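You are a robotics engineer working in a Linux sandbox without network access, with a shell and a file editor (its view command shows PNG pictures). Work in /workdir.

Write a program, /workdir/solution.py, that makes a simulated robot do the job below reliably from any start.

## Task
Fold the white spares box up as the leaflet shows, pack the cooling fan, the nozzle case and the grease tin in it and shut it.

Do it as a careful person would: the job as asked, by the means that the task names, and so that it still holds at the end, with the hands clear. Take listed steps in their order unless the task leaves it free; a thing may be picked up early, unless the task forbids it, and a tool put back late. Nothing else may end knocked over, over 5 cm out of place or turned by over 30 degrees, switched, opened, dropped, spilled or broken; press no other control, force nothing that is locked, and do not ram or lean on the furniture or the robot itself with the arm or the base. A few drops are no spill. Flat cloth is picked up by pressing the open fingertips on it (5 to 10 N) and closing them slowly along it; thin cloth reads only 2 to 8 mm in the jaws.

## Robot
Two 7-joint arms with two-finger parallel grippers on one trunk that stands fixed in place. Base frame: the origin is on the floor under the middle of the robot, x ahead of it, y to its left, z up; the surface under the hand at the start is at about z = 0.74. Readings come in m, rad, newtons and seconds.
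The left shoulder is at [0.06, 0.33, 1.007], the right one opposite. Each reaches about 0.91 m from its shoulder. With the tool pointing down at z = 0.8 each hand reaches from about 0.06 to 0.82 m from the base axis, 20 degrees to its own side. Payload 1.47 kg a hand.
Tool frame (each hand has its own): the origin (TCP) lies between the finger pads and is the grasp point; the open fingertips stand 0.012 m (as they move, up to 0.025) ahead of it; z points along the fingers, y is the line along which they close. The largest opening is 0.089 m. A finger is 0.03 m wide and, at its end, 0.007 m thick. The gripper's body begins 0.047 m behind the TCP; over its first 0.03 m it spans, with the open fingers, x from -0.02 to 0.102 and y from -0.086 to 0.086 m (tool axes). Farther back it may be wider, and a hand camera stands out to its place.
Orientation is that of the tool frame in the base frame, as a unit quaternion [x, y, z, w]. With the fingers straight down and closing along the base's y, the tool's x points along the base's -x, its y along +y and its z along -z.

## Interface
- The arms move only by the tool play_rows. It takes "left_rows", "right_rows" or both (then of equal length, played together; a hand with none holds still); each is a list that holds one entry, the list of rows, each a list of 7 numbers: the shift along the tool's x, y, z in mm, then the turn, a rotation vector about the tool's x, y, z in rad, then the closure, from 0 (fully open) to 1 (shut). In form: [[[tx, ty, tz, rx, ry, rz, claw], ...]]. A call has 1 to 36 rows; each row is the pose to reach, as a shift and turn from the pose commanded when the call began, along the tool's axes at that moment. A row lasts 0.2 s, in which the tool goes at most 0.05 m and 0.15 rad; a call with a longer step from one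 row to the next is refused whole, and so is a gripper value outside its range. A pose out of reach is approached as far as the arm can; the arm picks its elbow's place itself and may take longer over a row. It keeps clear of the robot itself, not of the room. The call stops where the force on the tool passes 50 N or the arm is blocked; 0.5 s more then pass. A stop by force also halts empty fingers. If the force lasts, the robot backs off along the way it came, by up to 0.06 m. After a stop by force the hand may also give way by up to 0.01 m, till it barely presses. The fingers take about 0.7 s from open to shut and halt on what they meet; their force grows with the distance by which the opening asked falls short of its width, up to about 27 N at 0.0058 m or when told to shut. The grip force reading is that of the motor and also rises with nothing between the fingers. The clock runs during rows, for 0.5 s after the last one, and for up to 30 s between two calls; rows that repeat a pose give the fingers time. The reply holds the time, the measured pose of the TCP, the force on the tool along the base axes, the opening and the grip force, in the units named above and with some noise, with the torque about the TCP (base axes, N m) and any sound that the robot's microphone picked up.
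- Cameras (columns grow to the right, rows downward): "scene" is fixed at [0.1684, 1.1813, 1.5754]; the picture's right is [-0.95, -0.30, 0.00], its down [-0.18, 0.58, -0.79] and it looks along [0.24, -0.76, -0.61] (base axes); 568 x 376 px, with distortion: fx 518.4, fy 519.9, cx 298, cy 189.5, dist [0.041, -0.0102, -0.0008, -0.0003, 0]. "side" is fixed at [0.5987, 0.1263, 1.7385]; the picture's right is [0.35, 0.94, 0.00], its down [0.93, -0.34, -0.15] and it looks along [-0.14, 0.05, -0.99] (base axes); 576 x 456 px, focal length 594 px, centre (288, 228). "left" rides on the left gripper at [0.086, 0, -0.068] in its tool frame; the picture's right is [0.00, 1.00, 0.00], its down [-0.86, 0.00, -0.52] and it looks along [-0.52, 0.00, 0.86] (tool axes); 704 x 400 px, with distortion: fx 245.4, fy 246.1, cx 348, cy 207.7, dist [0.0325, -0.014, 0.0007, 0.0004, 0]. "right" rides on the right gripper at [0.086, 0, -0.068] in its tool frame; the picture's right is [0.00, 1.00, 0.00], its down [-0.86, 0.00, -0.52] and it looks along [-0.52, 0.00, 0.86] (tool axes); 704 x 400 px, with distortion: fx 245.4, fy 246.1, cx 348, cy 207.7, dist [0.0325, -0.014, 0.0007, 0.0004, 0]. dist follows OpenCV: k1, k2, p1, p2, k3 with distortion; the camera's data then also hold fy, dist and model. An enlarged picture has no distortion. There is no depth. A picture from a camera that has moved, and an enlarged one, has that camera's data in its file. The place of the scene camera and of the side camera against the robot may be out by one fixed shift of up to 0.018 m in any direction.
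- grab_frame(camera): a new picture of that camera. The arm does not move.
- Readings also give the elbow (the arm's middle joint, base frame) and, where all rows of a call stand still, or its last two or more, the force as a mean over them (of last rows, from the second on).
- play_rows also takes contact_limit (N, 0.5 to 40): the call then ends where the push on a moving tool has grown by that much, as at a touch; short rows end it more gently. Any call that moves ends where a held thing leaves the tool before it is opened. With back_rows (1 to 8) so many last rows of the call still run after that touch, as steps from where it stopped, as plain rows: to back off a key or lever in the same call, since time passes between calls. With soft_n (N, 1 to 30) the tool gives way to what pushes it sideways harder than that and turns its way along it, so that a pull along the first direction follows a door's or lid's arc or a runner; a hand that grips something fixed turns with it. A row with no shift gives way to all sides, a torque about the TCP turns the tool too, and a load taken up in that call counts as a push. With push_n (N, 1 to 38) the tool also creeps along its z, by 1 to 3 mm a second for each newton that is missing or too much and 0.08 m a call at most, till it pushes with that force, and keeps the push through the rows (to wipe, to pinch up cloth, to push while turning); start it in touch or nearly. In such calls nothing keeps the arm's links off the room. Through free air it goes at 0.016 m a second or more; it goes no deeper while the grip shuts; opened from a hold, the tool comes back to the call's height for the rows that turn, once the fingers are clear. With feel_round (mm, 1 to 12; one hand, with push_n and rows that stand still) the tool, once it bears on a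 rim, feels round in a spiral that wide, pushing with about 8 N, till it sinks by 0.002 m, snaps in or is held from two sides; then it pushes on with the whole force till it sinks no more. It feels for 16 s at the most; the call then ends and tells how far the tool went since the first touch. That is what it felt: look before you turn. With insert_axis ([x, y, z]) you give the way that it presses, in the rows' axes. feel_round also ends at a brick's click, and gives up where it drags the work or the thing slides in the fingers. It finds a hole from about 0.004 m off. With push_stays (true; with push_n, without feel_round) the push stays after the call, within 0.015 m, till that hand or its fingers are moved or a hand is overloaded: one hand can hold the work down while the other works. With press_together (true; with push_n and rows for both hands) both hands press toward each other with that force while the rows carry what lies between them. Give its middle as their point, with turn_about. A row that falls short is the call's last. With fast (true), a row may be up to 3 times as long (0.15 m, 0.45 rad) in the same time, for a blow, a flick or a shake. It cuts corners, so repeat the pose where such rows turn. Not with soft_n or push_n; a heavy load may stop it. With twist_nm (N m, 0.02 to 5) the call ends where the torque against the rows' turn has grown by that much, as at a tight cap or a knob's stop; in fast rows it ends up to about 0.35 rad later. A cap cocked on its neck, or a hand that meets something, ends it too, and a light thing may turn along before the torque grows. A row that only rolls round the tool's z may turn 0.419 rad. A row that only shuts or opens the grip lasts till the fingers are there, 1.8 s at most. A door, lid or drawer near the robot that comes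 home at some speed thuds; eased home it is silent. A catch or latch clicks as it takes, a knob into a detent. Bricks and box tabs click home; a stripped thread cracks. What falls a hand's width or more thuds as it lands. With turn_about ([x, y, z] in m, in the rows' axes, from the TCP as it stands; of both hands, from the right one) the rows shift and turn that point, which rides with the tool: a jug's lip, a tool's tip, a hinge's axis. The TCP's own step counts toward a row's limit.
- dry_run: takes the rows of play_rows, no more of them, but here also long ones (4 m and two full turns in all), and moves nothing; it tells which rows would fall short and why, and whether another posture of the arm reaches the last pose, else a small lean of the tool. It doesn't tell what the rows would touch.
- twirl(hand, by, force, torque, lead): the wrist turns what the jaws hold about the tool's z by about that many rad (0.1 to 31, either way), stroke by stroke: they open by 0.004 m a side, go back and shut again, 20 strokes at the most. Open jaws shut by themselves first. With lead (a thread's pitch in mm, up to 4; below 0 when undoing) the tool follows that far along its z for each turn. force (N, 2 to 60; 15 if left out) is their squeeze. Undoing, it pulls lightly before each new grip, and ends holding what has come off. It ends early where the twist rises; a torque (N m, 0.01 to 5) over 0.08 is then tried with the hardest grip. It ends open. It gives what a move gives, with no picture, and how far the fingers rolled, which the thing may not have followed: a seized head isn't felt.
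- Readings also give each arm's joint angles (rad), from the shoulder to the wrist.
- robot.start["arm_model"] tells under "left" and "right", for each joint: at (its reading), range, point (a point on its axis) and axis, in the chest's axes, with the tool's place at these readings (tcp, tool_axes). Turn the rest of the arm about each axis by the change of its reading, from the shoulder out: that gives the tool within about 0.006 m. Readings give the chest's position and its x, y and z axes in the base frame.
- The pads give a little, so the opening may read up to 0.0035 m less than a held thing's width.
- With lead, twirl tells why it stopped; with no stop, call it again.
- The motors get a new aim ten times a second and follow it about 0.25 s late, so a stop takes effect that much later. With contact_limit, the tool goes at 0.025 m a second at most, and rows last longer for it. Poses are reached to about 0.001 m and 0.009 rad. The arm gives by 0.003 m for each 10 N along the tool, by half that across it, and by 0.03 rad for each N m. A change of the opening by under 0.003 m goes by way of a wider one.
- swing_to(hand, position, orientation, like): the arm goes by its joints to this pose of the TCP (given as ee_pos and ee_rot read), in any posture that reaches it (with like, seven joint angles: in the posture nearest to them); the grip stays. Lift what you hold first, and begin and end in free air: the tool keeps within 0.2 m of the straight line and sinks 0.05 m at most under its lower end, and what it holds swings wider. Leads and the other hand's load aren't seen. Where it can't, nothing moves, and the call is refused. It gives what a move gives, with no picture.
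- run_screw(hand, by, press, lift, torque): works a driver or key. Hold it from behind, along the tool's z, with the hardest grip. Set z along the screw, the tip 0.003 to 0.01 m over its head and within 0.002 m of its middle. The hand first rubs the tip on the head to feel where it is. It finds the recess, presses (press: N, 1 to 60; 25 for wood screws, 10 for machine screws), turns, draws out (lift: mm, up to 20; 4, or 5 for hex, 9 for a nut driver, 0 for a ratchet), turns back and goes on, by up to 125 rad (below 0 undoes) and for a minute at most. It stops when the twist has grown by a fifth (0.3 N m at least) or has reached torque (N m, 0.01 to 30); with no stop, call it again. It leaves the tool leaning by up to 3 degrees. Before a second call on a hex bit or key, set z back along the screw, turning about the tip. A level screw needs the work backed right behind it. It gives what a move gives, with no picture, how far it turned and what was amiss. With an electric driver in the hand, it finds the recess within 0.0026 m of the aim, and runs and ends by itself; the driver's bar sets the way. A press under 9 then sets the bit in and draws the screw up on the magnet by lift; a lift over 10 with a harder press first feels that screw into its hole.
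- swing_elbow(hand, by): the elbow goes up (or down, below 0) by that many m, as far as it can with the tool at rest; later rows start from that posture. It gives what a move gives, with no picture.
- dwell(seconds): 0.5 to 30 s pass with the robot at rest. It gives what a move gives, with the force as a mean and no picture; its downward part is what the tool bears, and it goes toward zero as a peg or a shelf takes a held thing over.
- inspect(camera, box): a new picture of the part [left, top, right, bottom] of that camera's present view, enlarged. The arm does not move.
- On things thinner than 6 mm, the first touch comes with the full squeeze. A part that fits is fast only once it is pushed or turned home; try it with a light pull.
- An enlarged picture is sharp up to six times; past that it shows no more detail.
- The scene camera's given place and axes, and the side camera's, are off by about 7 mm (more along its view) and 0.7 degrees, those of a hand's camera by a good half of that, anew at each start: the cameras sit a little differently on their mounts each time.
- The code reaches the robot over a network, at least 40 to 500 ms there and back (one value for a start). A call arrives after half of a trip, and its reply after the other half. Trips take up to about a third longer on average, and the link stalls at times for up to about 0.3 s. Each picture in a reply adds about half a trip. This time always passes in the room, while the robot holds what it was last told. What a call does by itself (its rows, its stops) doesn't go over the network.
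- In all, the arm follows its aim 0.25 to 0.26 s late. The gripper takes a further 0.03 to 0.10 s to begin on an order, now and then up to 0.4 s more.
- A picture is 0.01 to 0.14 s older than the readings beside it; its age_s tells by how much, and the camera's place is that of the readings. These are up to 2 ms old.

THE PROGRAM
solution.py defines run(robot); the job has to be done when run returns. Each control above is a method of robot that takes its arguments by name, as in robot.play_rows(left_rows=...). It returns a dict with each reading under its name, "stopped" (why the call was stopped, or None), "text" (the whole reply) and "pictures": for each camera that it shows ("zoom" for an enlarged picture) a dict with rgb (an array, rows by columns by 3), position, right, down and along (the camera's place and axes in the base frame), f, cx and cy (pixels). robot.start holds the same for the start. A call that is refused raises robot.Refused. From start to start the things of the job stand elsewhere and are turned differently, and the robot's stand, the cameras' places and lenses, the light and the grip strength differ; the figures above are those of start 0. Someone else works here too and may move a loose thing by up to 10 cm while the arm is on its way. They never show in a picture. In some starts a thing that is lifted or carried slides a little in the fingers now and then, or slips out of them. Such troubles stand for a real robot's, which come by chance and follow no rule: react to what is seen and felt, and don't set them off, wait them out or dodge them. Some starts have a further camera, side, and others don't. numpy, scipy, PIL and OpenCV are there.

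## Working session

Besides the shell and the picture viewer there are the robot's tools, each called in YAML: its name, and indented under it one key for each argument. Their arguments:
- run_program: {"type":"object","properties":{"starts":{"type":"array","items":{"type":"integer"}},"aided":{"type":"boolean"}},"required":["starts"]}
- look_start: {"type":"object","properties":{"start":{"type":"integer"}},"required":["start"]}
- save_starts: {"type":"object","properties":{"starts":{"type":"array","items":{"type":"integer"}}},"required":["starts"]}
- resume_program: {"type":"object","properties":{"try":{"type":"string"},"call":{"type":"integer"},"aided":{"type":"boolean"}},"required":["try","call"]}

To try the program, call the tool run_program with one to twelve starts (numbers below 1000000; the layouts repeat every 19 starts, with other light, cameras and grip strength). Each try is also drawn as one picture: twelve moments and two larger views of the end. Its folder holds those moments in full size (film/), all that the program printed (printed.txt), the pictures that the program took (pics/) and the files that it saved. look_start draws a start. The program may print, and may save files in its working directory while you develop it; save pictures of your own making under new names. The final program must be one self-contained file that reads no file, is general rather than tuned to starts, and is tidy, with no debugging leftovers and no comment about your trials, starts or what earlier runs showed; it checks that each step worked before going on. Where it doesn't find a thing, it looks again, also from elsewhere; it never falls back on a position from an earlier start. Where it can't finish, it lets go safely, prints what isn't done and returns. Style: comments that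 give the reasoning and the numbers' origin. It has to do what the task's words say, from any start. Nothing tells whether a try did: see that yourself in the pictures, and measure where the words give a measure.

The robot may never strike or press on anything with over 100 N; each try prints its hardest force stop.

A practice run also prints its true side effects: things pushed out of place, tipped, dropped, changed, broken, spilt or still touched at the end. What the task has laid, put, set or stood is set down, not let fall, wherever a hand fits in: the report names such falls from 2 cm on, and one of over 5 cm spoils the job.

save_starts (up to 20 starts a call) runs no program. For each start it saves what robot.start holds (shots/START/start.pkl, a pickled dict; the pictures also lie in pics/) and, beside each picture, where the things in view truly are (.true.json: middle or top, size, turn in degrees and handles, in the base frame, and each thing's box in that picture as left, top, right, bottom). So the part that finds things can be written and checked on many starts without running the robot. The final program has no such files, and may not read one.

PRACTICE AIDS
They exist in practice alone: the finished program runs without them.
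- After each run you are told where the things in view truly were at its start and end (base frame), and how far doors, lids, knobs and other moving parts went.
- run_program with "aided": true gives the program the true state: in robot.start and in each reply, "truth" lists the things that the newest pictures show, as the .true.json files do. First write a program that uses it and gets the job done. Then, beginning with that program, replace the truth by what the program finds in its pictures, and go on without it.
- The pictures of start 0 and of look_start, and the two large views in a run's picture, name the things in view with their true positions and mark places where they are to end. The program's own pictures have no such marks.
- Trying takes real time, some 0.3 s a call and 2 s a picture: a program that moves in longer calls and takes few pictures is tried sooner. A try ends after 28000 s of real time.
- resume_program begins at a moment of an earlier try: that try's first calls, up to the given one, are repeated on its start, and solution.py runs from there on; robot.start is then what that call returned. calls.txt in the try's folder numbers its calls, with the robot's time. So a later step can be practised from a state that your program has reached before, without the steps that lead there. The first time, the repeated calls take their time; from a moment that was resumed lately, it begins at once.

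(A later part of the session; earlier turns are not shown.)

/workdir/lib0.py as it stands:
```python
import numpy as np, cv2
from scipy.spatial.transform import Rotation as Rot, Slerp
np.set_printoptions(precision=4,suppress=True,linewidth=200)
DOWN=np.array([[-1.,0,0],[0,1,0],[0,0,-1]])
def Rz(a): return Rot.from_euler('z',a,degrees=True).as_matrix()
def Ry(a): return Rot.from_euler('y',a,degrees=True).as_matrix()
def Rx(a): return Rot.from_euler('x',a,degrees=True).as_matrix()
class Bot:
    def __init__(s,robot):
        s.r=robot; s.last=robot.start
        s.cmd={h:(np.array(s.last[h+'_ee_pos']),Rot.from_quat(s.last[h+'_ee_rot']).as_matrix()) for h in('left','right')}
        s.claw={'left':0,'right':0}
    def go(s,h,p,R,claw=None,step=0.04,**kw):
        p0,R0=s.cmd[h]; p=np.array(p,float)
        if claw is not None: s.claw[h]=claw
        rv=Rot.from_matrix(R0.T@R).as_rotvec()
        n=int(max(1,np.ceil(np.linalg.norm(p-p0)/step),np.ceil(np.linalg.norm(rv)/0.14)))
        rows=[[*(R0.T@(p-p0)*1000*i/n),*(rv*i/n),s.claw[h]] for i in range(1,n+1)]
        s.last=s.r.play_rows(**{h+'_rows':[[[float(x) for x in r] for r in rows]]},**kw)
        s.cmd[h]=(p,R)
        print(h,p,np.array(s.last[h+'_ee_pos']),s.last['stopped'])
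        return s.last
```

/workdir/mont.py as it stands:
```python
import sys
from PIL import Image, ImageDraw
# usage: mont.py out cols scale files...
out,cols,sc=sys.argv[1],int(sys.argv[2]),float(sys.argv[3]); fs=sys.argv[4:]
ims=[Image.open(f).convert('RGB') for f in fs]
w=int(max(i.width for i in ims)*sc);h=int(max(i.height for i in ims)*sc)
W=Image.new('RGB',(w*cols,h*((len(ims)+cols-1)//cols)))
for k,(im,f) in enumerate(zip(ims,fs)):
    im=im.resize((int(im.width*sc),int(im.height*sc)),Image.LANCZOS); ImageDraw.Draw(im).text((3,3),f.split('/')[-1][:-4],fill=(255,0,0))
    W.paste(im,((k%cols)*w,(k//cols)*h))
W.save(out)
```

View /workdir/v/a.png

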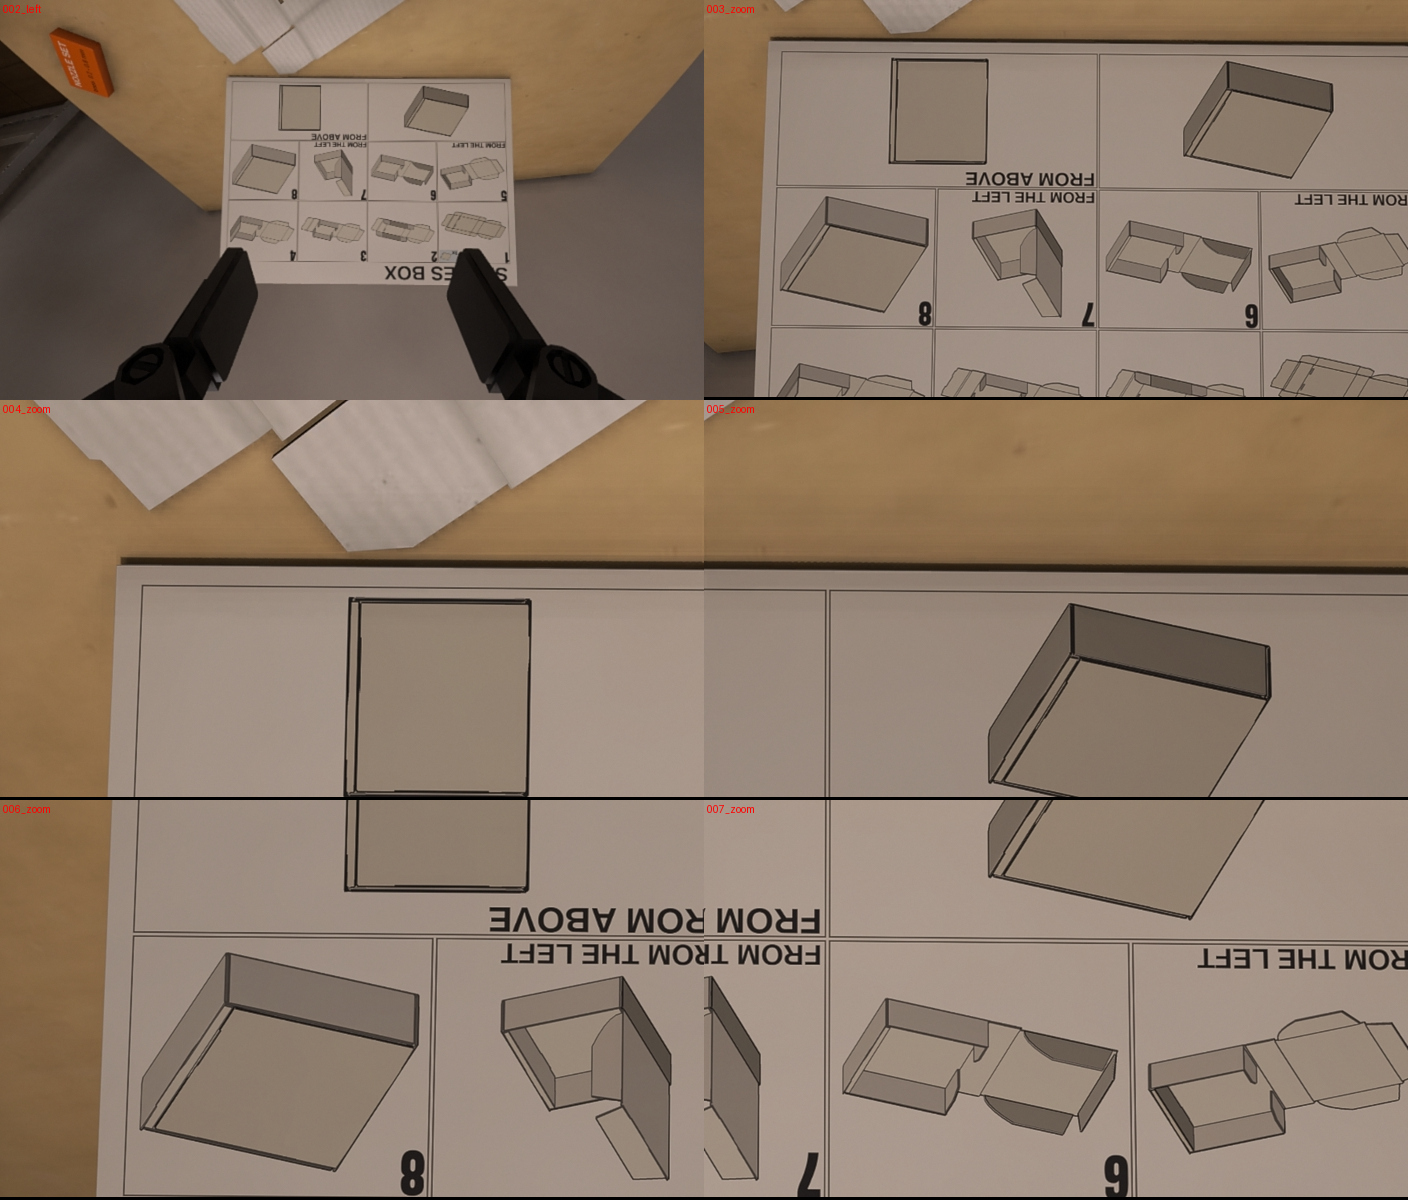

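```bash
cd /workdir; cat lib0.py > solution.py; cat >> solution.py <<'E'
def run(robot):
    b=Bot(robot)
    b.go('left',[0.50,0.25,1.08],Rz(-10)@Ry(-25)@DOWN)
    for box in ([365,195,510,268],[225,195,370,268],[365,138,510,205],[225,138,370,205]):
        robot.inspect(camera='left',box=box)
    # camera straight down over blank
    c=np.array([0.405,0.212,0.741]); Rb=Rz(21)
    R=Rb@Ry(31)@DOWN
    for y in (-0.10,0.06,0.22):
        cam=c+Rb@np.array([0,y,0.25])
        b.go('left',cam-R@np.array([0.086,0,-0.068]),R)
        robot.grab_frame(camera='left')
        for box in ([232,60,468,194],[232,140,468,274],[232,220,468,354]):
            robot.inspect(camera='left',box=box)
E
```

```text
(no output)
```

run_program:
  starts: [2]
  aided: true

```text
start 2: the program ran to its end; ended at 12 s after 20 calls; force stops 0; side effects: none; picture: runs/004_start2/film.png
truly, at the start (base frame, m): white spares box middle [0.405, 0.212, 0.741], turned 21.0 degrees; cooling fan middle [0.244, -0.019, 0.75], turned -126.0 degrees; white spares box inside top [0.404, 0.213, 0.743], turned 21.0 degrees; nozzle case middle [0.512, -0.135, 0.75], turned 144.0 degrees; grease tin middle [0.332, -0.07, 0.75], turned -63.0 degrees; white spares box right side middle [0.513, 0.253, 0.741], turned to 0.0 degrees (shut 90.0, open 0.0); white spares box right back ear middle [0.476, 0.351, 0.741], turned to 0.0 degrees (shut 90.0, open 0.0); white spares box back wall middle [0.367, 0.311, 0.741], turned to -0.0 degrees (shut 90.0, open 0.0); leaflet middle [0.695, 0.239, 0.873], turned -100.0 degrees; white spares box right front ear middle [0.551, 0.152, 0.741], turned to -0.0 degrees (shut 90.0, open 0.0); white spares box front wall middle [0.442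, 0.112, 0.741], turned to -0.0 degrees (shut 90.0, open 0.0); white spares box right lid wing middle [0.429, 0.446, 0.741], turned to 0.0 degrees (shut 90.0, open 0.0); white spares box wall top middle [0.452, 0.086, 0.741], turned to -0.0 degrees (shut 90.0, open 0.0); white spares box lid middle [0.331, 0.406, 0.741], turned to 0.0 degrees (shut 90.0, open 0.0); white spares box left side middle [0.296, 0.171, 0.741], turned to 0.0 degrees (shut 90.0, open 0.0); white spares box left back ear middle [0.259, 0.27, 0.741], turned to 0.0 degrees (shut 90.0, open 0.0)
truly, at the end (base frame, m): white spares box middle [0.405, 0.212, 0.741], turned 21.0 degrees; cooling fan middle [0.244, -0.019, 0.75], turned -126.0 degrees; white spares box inside top [0.404, 0.213, 0.743], turned 21.0 degrees; nozzle case middle [0.512, -0.135, 0.75], turned 144.0 degrees; grease tin middle [0.332, -0.07, 0.75], turned -63.0 degrees; white spares box lid middle [0.331, 0.406, 0.741], turned to 0.0 degrees (shut 90.0, open 0.0); white spares box right lid wing middle [0.429, 0.446, 0.741], turned to 0.0 degrees (shut 90.0, open 0.0); white spares box lid flap middle [0.297, 0.496, 0.741], turned to 0.0 degrees (shut 90.0, open 0.0); white spares box back wall middle [0.367, 0.311, 0.741], turned to -0.0 degrees (shut 90.0, open 0.0); white spares box right back ear middle [0.476, 0.351, 0.741], turned to 0.0 degrees (shut 90.0, open 0.0); white spares box left lid wing middle [0.231, 0.371, 0.741], turned to 0.0 degrees (shut 90.0, open 0.0); white spares box left back ear middle [0.259, 0.27, 0.741], turned to 0.0 degrees (shut 90.0, open 0.0); white spares box right side middle [0.513, 0.253, 0.741], turned to 0.0 degrees (shut 90.0, open 0.0); white spares box left side middle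 [0.296, 0.171, 0.741], turned to 0.0 degrees (shut 90.0, open 0.0); white spares box inner wall middle [0.461, 0.06, 0.741], turned to 0.0 degrees (shut 90.0, open 0.0); white spares box front wall middle [0.442, 0.112, 0.741], turned to -0.0 degrees (shut 90.0, open 0.0)
truly, parts that move: white spares box right side turns from 90 (shut) to 0 (open) degrees: 0 at the start, 0 to 0 on the way, 0 at the end; white spares box right back ear turns from 90 (shut) to 0 (open) degrees: 0 at the start, 0 to 0 on the way, 0 at the end; white spares box back wall turns from 90 (shut) to 0 (open) degrees: -0 at the start, -0 to -0 on the way, -0 at the end; white spares box right front ear turns from 90 (shut) to 0 (open) degrees: -0 at the start, -0 to -0 on the way, -0 at the end; white spares box front wall turns from 90 (shut) to 0 (open) degrees: -0 at the start, -0 to -0 on the way, -0 at the end; white spares box right lid wing turns from 90 (shut) to 0 (open) degrees: 0 at the start, 0 to 0 on the way, 0 at the end; white spares box wall top turns from 90 (shut) to 0 (open) degrees: -0 at the start, -0 to -0 on the way, -0 at the end; white spares box lid turns from 90 (shut) to 0 (open) degrees: 0 at the start, 0 to 0 on the way, 0 at the end
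left [0.5  0.25 1.08] [0.5001 0.2481 1.0821] None
left [0.477  0.1325 0.8884] [0.4752 0.1355 0.8904] None
left [0.4196 0.2819 0.8884] [0.4205 0.2828 0.89  ] None
left [0.3623 0.4313 0.8884] [0.3631 0.4325 0.8893] None
```

```bash
cd /workdir; ls runs/004_start2/pics/*.png; python3 -c "
from PIL import Image
W=Image.new('RGB',(1408,800))
for k,i in enumerate((2,3,4,5)):
    W.paste(Image.open(f'runs/004_start2/pics/00{i}_zoom.png').rotate(180),((k%2)*704,(k//2)*400))
W.save('v/a.png')"
```

```text
runs/004_start2/pics/000_left.png
runs/004_start2/pics/000_right.png
runs/004_start2/pics/000_scene.png
runs/004_start2/pics/000_side.png
runs/004_start2/pics/002_zoom.png
runs/004_start2/pics/003_zoom.png
runs/004_start2/pics/004_zoom.png
runs/004_start2/pics/005_zoom.png
runs/004_start2/pics/008_left.png
runs/004_start2/pics/009_zoom.png
runs/004_start2/pics/010_zoom.png
runs/004_start2/pics/011_zoom.png
runs/004_start2/pics/013_left.png
runs/004_start2/pics/014_zoom.png
runs/004_start2/pics/015_zoom.png
runs/004_start2/pics/016_zoom.png
runs/004_start2/pics/019_left.png
runs/004_start2/pics/020_zoom.png
runs/004_start2/pics/021_zoom.png
runs/004_start2/pics/022_zoom.png
```

View /workdir/v/a.png

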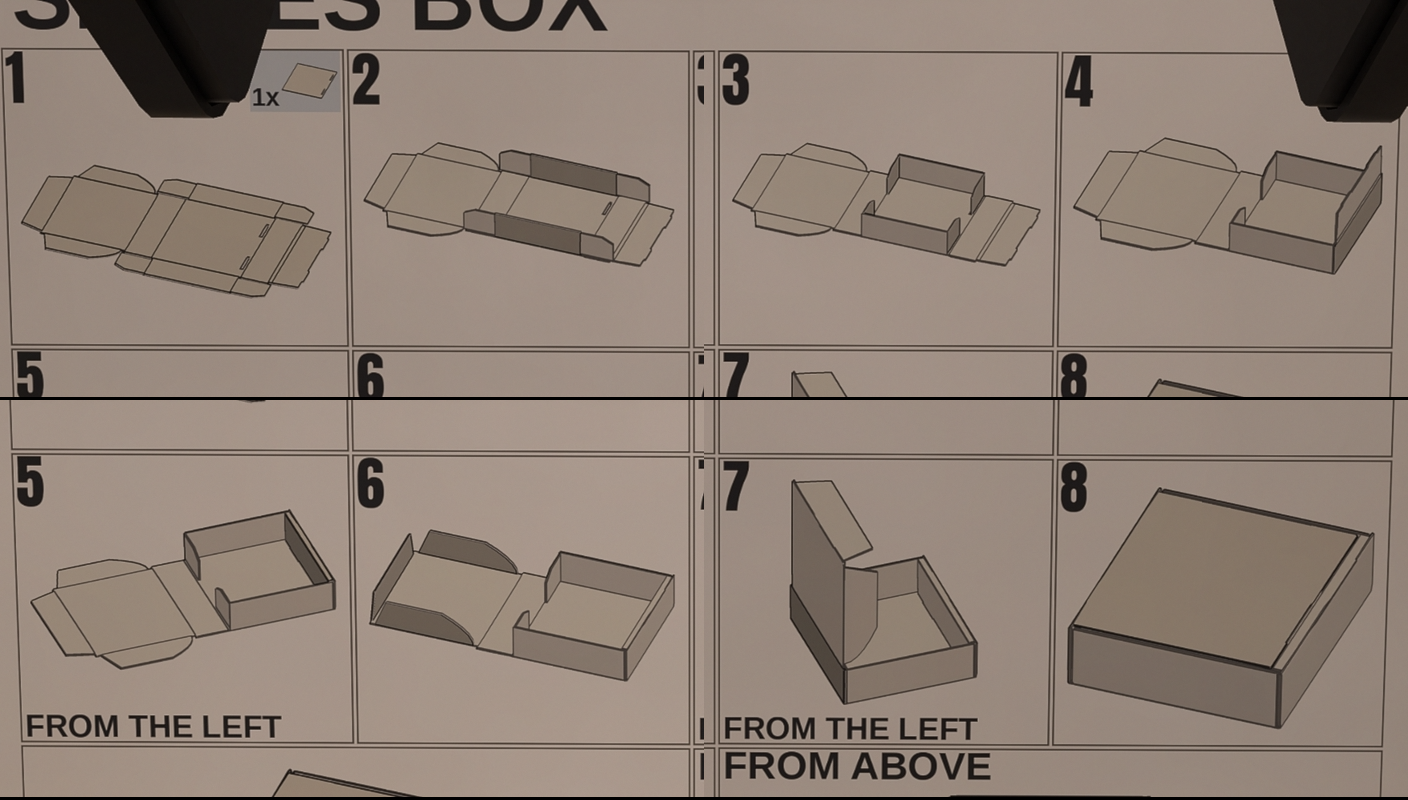

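```bash
cd /workdir; cat > pv.py <<'E'
import json,numpy as np,cv2
from PIL import Image
def load(f):
    f=f[:-4] if f.endswith('.png') else f
    d=json.load(open(f+'.json')); d={k:(np.array(v) if isinstance(v,list) else v) for k,v in d.items()}
    d['rgb']=np.array(Image.open(f+'.png').convert('RGB')); return d
def proj(c,P):
    P=np.asarray(P,float)-c['position']; z=P@c['along']; x=P@c['right']/z; y=P@c['down']/z
    if 'dist' in c:
        k1,k2,p1,p2,k3=c['dist']; r2=x*x+y*y; g=1+k1*r2+k2*r2*r2+k3*r2**3
        x,y=x*g+2*p1*x*y+p2*(r2+2*x*x),y*g+p1*(r2+2*y*y)+2*p2*x*y
    return np.stack([c['cx']+c['f']*x,c['cy']+c.get('fy',c['f'])*y],-1)
E
cat > t1.py <<'E'
from pv import *
a=np.radians(21);R=np.array([[np.cos(a),-np.sin(a),0],[np.sin(a),np.cos(a),0],[0,0,1]]);c=np.array([0.405,0.212,0.743])
S=3.5
xs=np.arange(-150*S,150*S)/S/1000; ys=np.arange(-200*S,340*S)/S/1000
X,Y=np.meshgrid(xs,ys,indexing='ij'); P=np.stack([X,Y,0*X],-1)@R.T+c
out=np.zeros(X.shape+(3,),np.uint8);best=np.full(X.shape,1e9)
for i in (9,10,11,14,15,16,20,21,22):
    cam=load(f'runs/004_start2/pics/{i:03d}_zoom'); uv=proj(cam,P).astype(np.float32)-0.5
    im=cv2.remap(cam['rgb'],uv[...,0],uv[...,1],cv2.INTER_LINEAR); h,w=cam['rgb'].shape[:2]
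    d=np.maximum(abs(uv[...,0]-w/2)/w,abs(uv[...,1]-h/2)/h); m=(d<0.495)&(d<best); out[m]=im[m];best[m]=d[m]
out=np.clip(out*1.25,0,255).astype(np.uint8)
for v in range(-200,340,20):
    cv2.putText(out,str(v),(int((v+200)*S)-10,12),0,0.4,(255,0,0)); cv2.line(out,(int((v+200)*S),14),(int((v+200)*S),30),(255,0,0))
for v in range(-140,150,20):
    cv2.putText(out,str(v),(0,int((v+150)*S)),0,0.4,(255,0,0)); cv2.line(out,(0,int((v+150)*S)),(30,int((v+150)*S)),(255,0,0))
Image.fromarray(out).save('v/a.png')
E
python3 t1.py; cat runs/004_start2/pics/009_zoom.json
```

```text
{"position": [0.439, 0.1201, 0.9929], "right": [-0.3563, 0.9344, 0.0048], "down": [0.9344, 0.3562, 0.0084], "along": [0.0061, 0.0074, -1.0], "f": 735.2, "cx": 346.2, "cy": 437.5, "age_s": 0.037}
```

View /workdir/v/a.png

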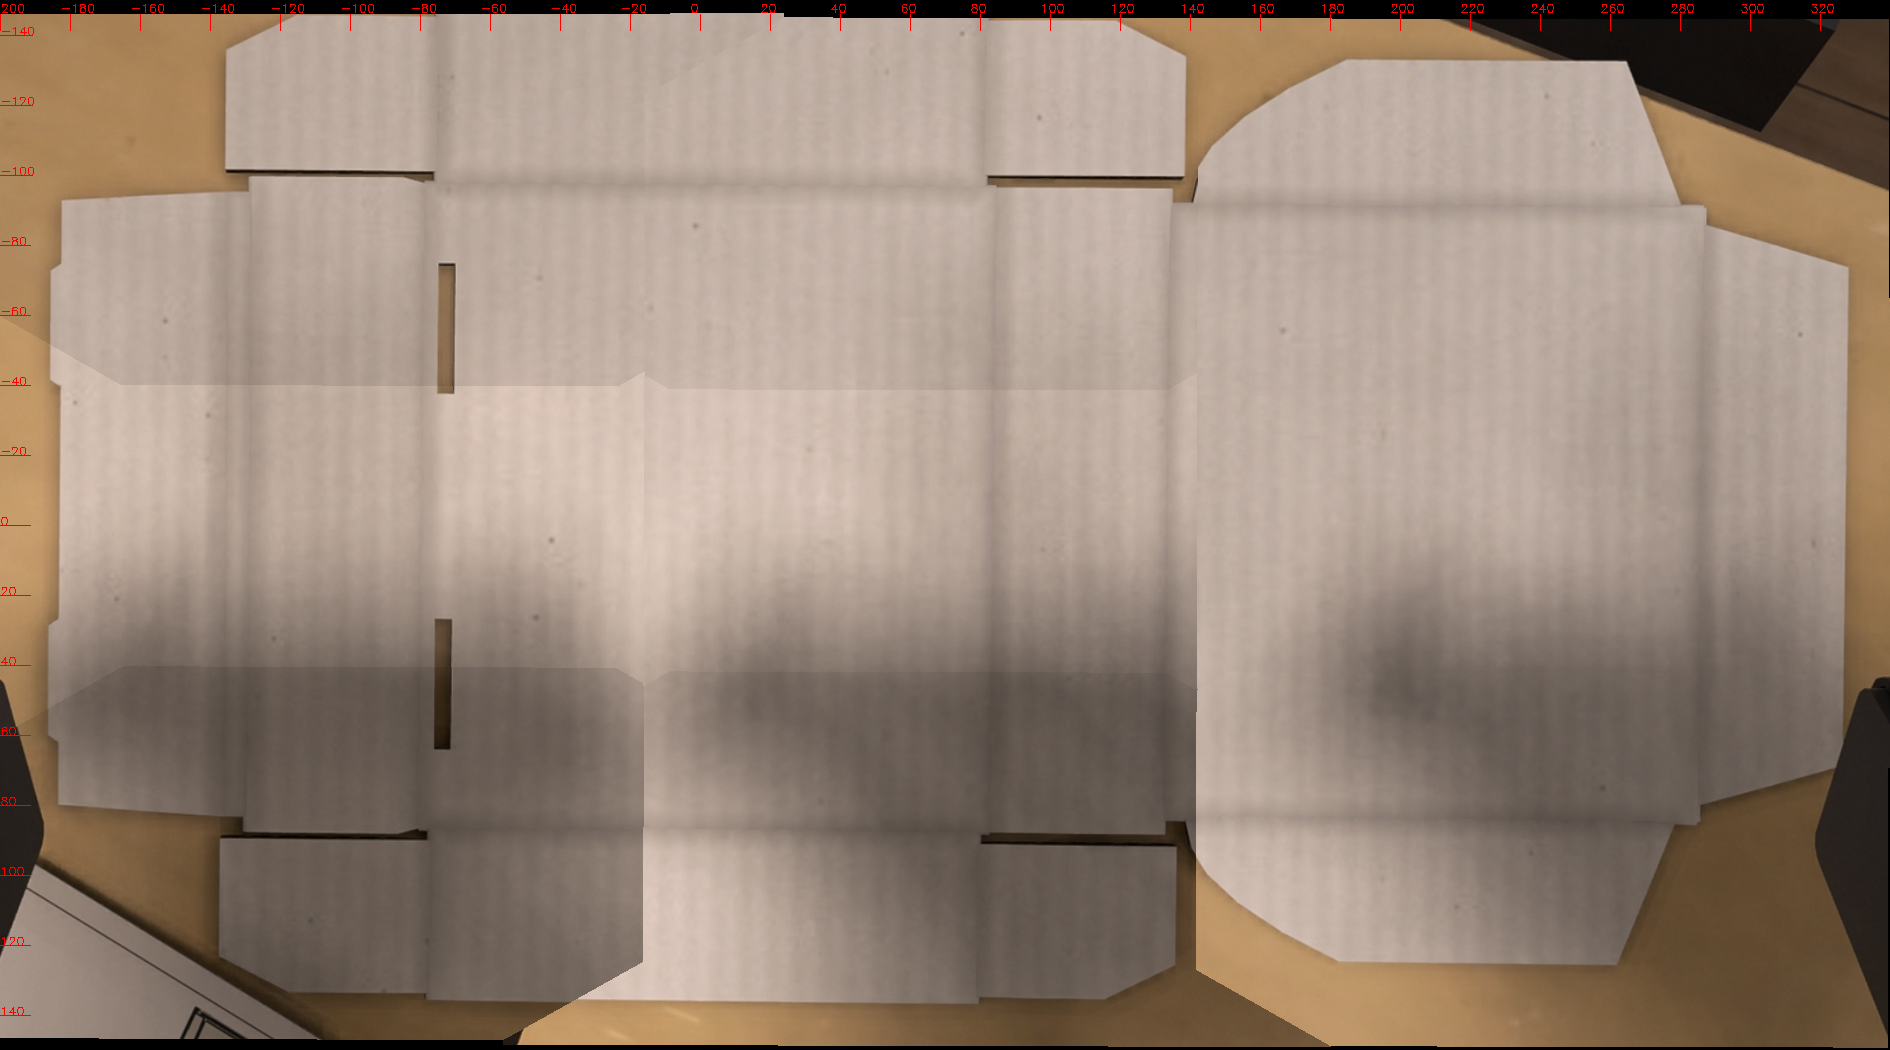

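```bash
cd /workdir; cat lib0.py > solution.py; cat >> solution.py <<'E'
def run(robot):
    b=Bot(robot)
    R=Rz(-90)@Ry(31)@DOWN
    cam=np.array([0.42,0.03,1.22])
    R=Rz(90)@Ry(31)@DOWN
    b.go('left',cam-R@np.array([0.086,0,-0.068]),R)
    print(b.last['text'])
    # right pointing +y, fingers closing along x
    Rr=np.array([[0,-1,0],[0,0,1],[-1,0,0.]]); Rr[:,0]=np.cross(Rr[:,1],Rr[:,2])
    Rr=np.array([[0,0,1.],[1,0,0],[0,1,0]]).T
    for RR in (Rr,Rr@Rz(90)):
        try:
            r=robot.swing_to(hand='right',position=[0.42,0.06,0.93],orientation=[float(x) for x in Rot.from_matrix(RR).as_quat()])
        except robot.Refused as e: print(e); continue
        b.cmd['right']=(np.array([0.42,0.06,0.93]),RR)
        for c in (0,0.5,1):
            r=b.go('right',*b.cmd['right'],claw=c)
            print(r['right_ee_pos'],r['right_ee_rot'],r['right_grip_width'])
            r=robot.inspect(camera='left',box=[130,90,480,330])
            r=robot.inspect(camera='left',box=[290,150,430,270])
    print(r['text'])
    print(robot.dry_run(left_rows=[[[0,0,100,0,0,0,0],[0,-200,200,0,0,0,0]]]))
E
```

```text
(no output)
```

run_program:
  starts: [2]

```text
start 2: the program ran to its end; ended at 19 s after 22 calls; force stops 0; side effects: none; picture: runs/005_start2/film.png
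truly, at the start (base frame, m): white spares box middle [0.405, 0.212, 0.741], turned 21.0 degrees; cooling fan middle [0.244, -0.019, 0.75], turned -126.0 degrees; white spares box inside top [0.404, 0.213, 0.743], turned 21.0 degrees; nozzle case middle [0.512, -0.135, 0.75], turned 144.0 degrees; grease tin middle [0.332, -0.07, 0.75], turned -63.0 degrees; white spares box right side middle [0.513, 0.253, 0.741], turned to 0.0 degrees (shut 90.0, open 0.0); white spares box right back ear middle [0.476, 0.351, 0.741], turned to 0.0 degrees (shut 90.0, open 0.0); white spares box back wall middle [0.367, 0.311, 0.741], turned to -0.0 degrees (shut 90.0, open 0.0); leaflet middle [0.695, 0.239, 0.873], turned -100.0 degrees; white spares box right front ear middle [0.551, 0.152, 0.741], turned to -0.0 degrees (shut 90.0, open 0.0); white spares box front wall middle [0.442, 0.112, 0.741], turned to -0.0 degrees (shut 90.0, open 0.0); white spares box right lid wing middle [0.429, 0.446, 0.741], turned to 0.0 degrees (shut 90.0, open 0.0); white spares box wall top middle [0.452, 0.086, 0.741], turned to -0.0 degrees (shut 90.0, open 0.0); white spares box lid middle [0.331, 0.406, 0.741], turned to 0.0 degrees (shut 90.0, open 0.0); white spares box left side middle [0.296, 0.171, 0.741], turned to 0.0 degrees (shut 90.0, open 0.0); white spares box left back ear middle [0.259, 0.27, 0.741], turned to 0.0 degrees (shut 90.0, open 0.0)
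truly, at the end (base frame, m): white spares box middle [0.405, 0.212, 0.741], turned 21.0 degrees; cooling fan middle [0.244, -0.019, 0.75], turned -126.0 degrees; white spares box inside top [0.404, 0.213, 0.743], turned 21.0 degrees; nozzle case middle [0.512, -0.135, 0.75], turned 144.0 degrees; grease tin middle [0.332, -0.07, 0.75], turned -63.0 degrees; white spares box wall top middle [0.452, 0.086, 0.741], turned to -0.0 degrees (shut 90.0, open 0.0); white spares box inner wall middle [0.461, 0.06, 0.741], turned to 0.0 degrees (shut 90.0, open 0.0); white spares box front wall middle [0.442, 0.112, 0.741], turned to -0.0 degrees (shut 90.0, open 0.0); white spares box left front ear middle [0.334, 0.07, 0.741], turned to -0.0 degrees (shut 90.0, open 0.0); white spares box right front ear middle [0.551, 0.152, 0.741], turned to -0.0 degrees (shut 90.0, open 0.0); white spares box left side middle [0.296, 0.171, 0.741], turned to 0.0 degrees (shut 90.0, open 0.0); white spares box right side middle [0.513, 0.253, 0.741], turned to 0.0 degrees (shut 90.0, open 0.0); white spares box back wall middle [0.367, 0.311, 0.741], turned to -0.0 degrees (shut 90.0, open 0.0); white spares box left back ear middle [0.259, 0.27, 0.741], turned to 0.0 degrees (shut 90.0, open 0.0); leaflet middle [0.695, 0.239, 0.873], turned -100.0 degrees; white spares box right back ear middle [0.476, 0.351, 0.741], turned to 0.0 degrees (shut 90.0, open 0.0)
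truly, parts that move: white spares box right side turns from 90 (shut) to 0 (open) degrees: 0 at the start, 0 to 0 on the way, 0 at the end; white spares box right back ear turns from 90 (shut) to 0 (open) degrees: 0 at the start, 0 to 0 on the way, 0 at the end; white spares box back wall turns from 90 (shut) to 0 (open) degrees: -0 at the start, -0 to -0 on the way, -0 at the end; white spares box right front ear turns from 90 (shut) to 0 (open) degrees: -0 at the start, -0 to -0 on the way, -0 at the end; white spares box front wall turns from 90 (shut) to 0 (open) degrees: -0 at the start, -0 to -0 on the way, -0 at the end; white spares box right lid wing turns from 90 (shut) to 0 (open) degrees: 0 at the start, 0 to 0 on the way, 0 at the end; white spares box wall top turns from 90 (shut) to 0 (open) degrees: -0 at the start, -0 to -0 on the way, -0 at the end; white spares box lid turns from 90 (shut) to 0 (open) degrees: 0 at the start, 0 to 0 on the way, 0 at the end
left [0.42   0.0687 1.1174] [0.4192 0.0684 1.1175] None
clock: 3.1
left_ee_pos: [0.4192, 0.0684, 1.1175]
left_ee_rot: [0.682, -0.682, 0.188, 0.188]
left_ft_force: [0.0, -0.5, 0.4]
left_moment: [0.03, 0.02, -0.04]
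left_grip_width: 0.0888
left_grip_force: 0.1
left_joint angles: [1.302, -0.461, -0.721, 2.084, 0.161, 1.107, -1.033]
left_elbow: [0.0676, 0.4293, 1.2874]
right_ee_pos: [0.4408, -0.1413, 1.039]
right_ee_rot: [0.0, 1.0, 0.0, 0.0]
right_ft_force: [0.8, 0.2, -0.8]
right_moment: [0.01, 0.02, -0.01]
right_grip_width: 0.089
right_grip_force: 0.0
right_joint angles: [1.456, -0.304, -0.874, 2.023, -0.239, 1.323, -2.478]
right_elbow: [0.0964, -0.3903, 1.2943]
left joints allow a turn about the tool's z of: [2.967, -4.363]
chest position: [0.0001, -0.0002, 1.0071]
chest axes: [[1.0, 0.0, 0.0], [0.0, 1.0, 0.0001], [0.0, -0.0001, 1.0]]
right [0.42 0.06 0.93] [0.4198 0.0599 0.93  ] None
[0.4198, 0.0599, 0.93] [0.501, 0.499, 0.499, -0.5] 0.089
right [0.42 0.06 0.93] [0.4199 0.0599 0.93  ] None
[0.4199, 0.0599, 0.93] [0.501, 0.499, 0.499, -0.5] 0.0448
right [0.42 0.06 0.93] [0.4199 0.0599 0.93  ] None
[0.4199, 0.0599, 0.93] [0.501, 0.499, 0.499, -0.5] 0.0
right [0.42 0.06 0.93] [0.4201 0.0599 0.9297] None
[0.4201, 0.0599, 0.9297] [-0.706, 0.001, 0.0, 0.708] 0.0886
right [0.42 0.06 0.93] [0.4202 0.0598 0.9297] None
[0.4202, 0.0598, 0.9297] [-0.706, 0.001, 0.0, 0.708] 0.044
right [0.42 0.06 0.93] [0.4202 0.0598 0.9297] None
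[0.4202, 0.0598, 0.9297] [-0.706, 0.001, 0.0, 0.708] 0.0
3.32 times; it has an f, cx and cy of its own
{'stopped': None, 'text': 'every row is in reach', 'every row is in reach': '', 'pictures': {}}
```

```bash
cd /workdir; python3 mont.py v/a.png 4 0.7 runs/005_start2/pics/*zoom.png
```

```text
(no output)
```

View /workdir/v/a.png

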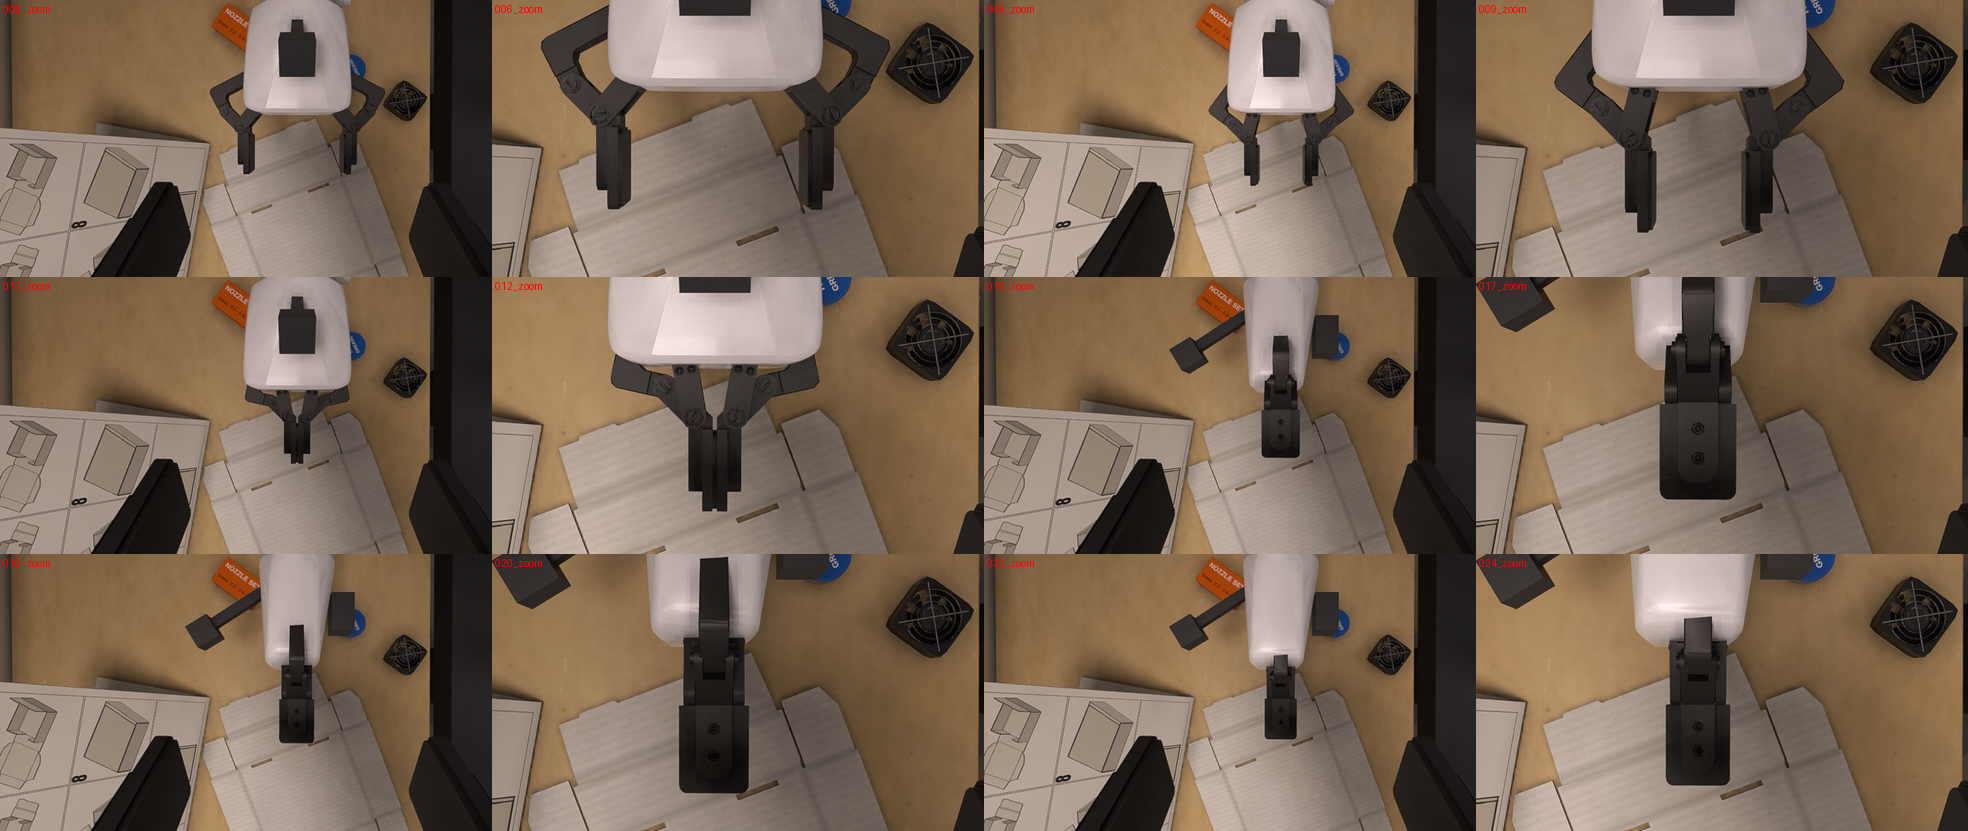

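```bash
cd /workdir; cat > t2.py <<'E'
from pv import *
S=4
def rect(i,zoff=0):
    cam=load(f'runs/005_start2/pics/{i:03d}_zoom')
    us=np.arange(-110*S,110*S)/S; vs=np.arange(-150*S,35*S)/S
    V,U=np.meshgrid(vs,us,indexing='ij'); P=np.stack([0.42-U/1000,0.06+V/1000,0.93+zoff+0*U],-1)
    uv=proj(cam,P).astype(np.float32)-0.5
    im=cv2.remap(cam['rgb'],uv[...,0],uv[...,1],cv2.INTER_LINEAR)
    im=(255*(im/255.)**0.55).astype(np.uint8)
    for v in range(-140,35,10):
        cv2.line(im,(0,(v+150)*S),(im.shape[1],(v+150)*S),(255,0,0) if v==0 else (0,200,255) if v%50==0 else (150,150,200),1); cv2.putText(im,str(v),(0,(v+150)*S),0,0.4,(255,0,0))
    for v in range(-100,110,10):
        cv2.line(im,((v+110)*S,0),((v+110)*S,im.shape[0]),(255,0,0) if v==0 else (0,200,255) if v%50==0 else (150,150,200),1); cv2.putText(im,str(v),((v+110)*S,10),0,0.35,(255,0,0))
    return im
import glob
print(sorted(glob.glob('runs/005_start2/pics/*zoom.png')))
Image.fromarray(np.vstack([np.hstack([rect(6,0.01),rect(12,0.01)]),np.hstack([rect(23,0),rect(11,0)])])).save('v/a.png')
E
python3 t2.py >/dev/null
```

```text
(no output)
```

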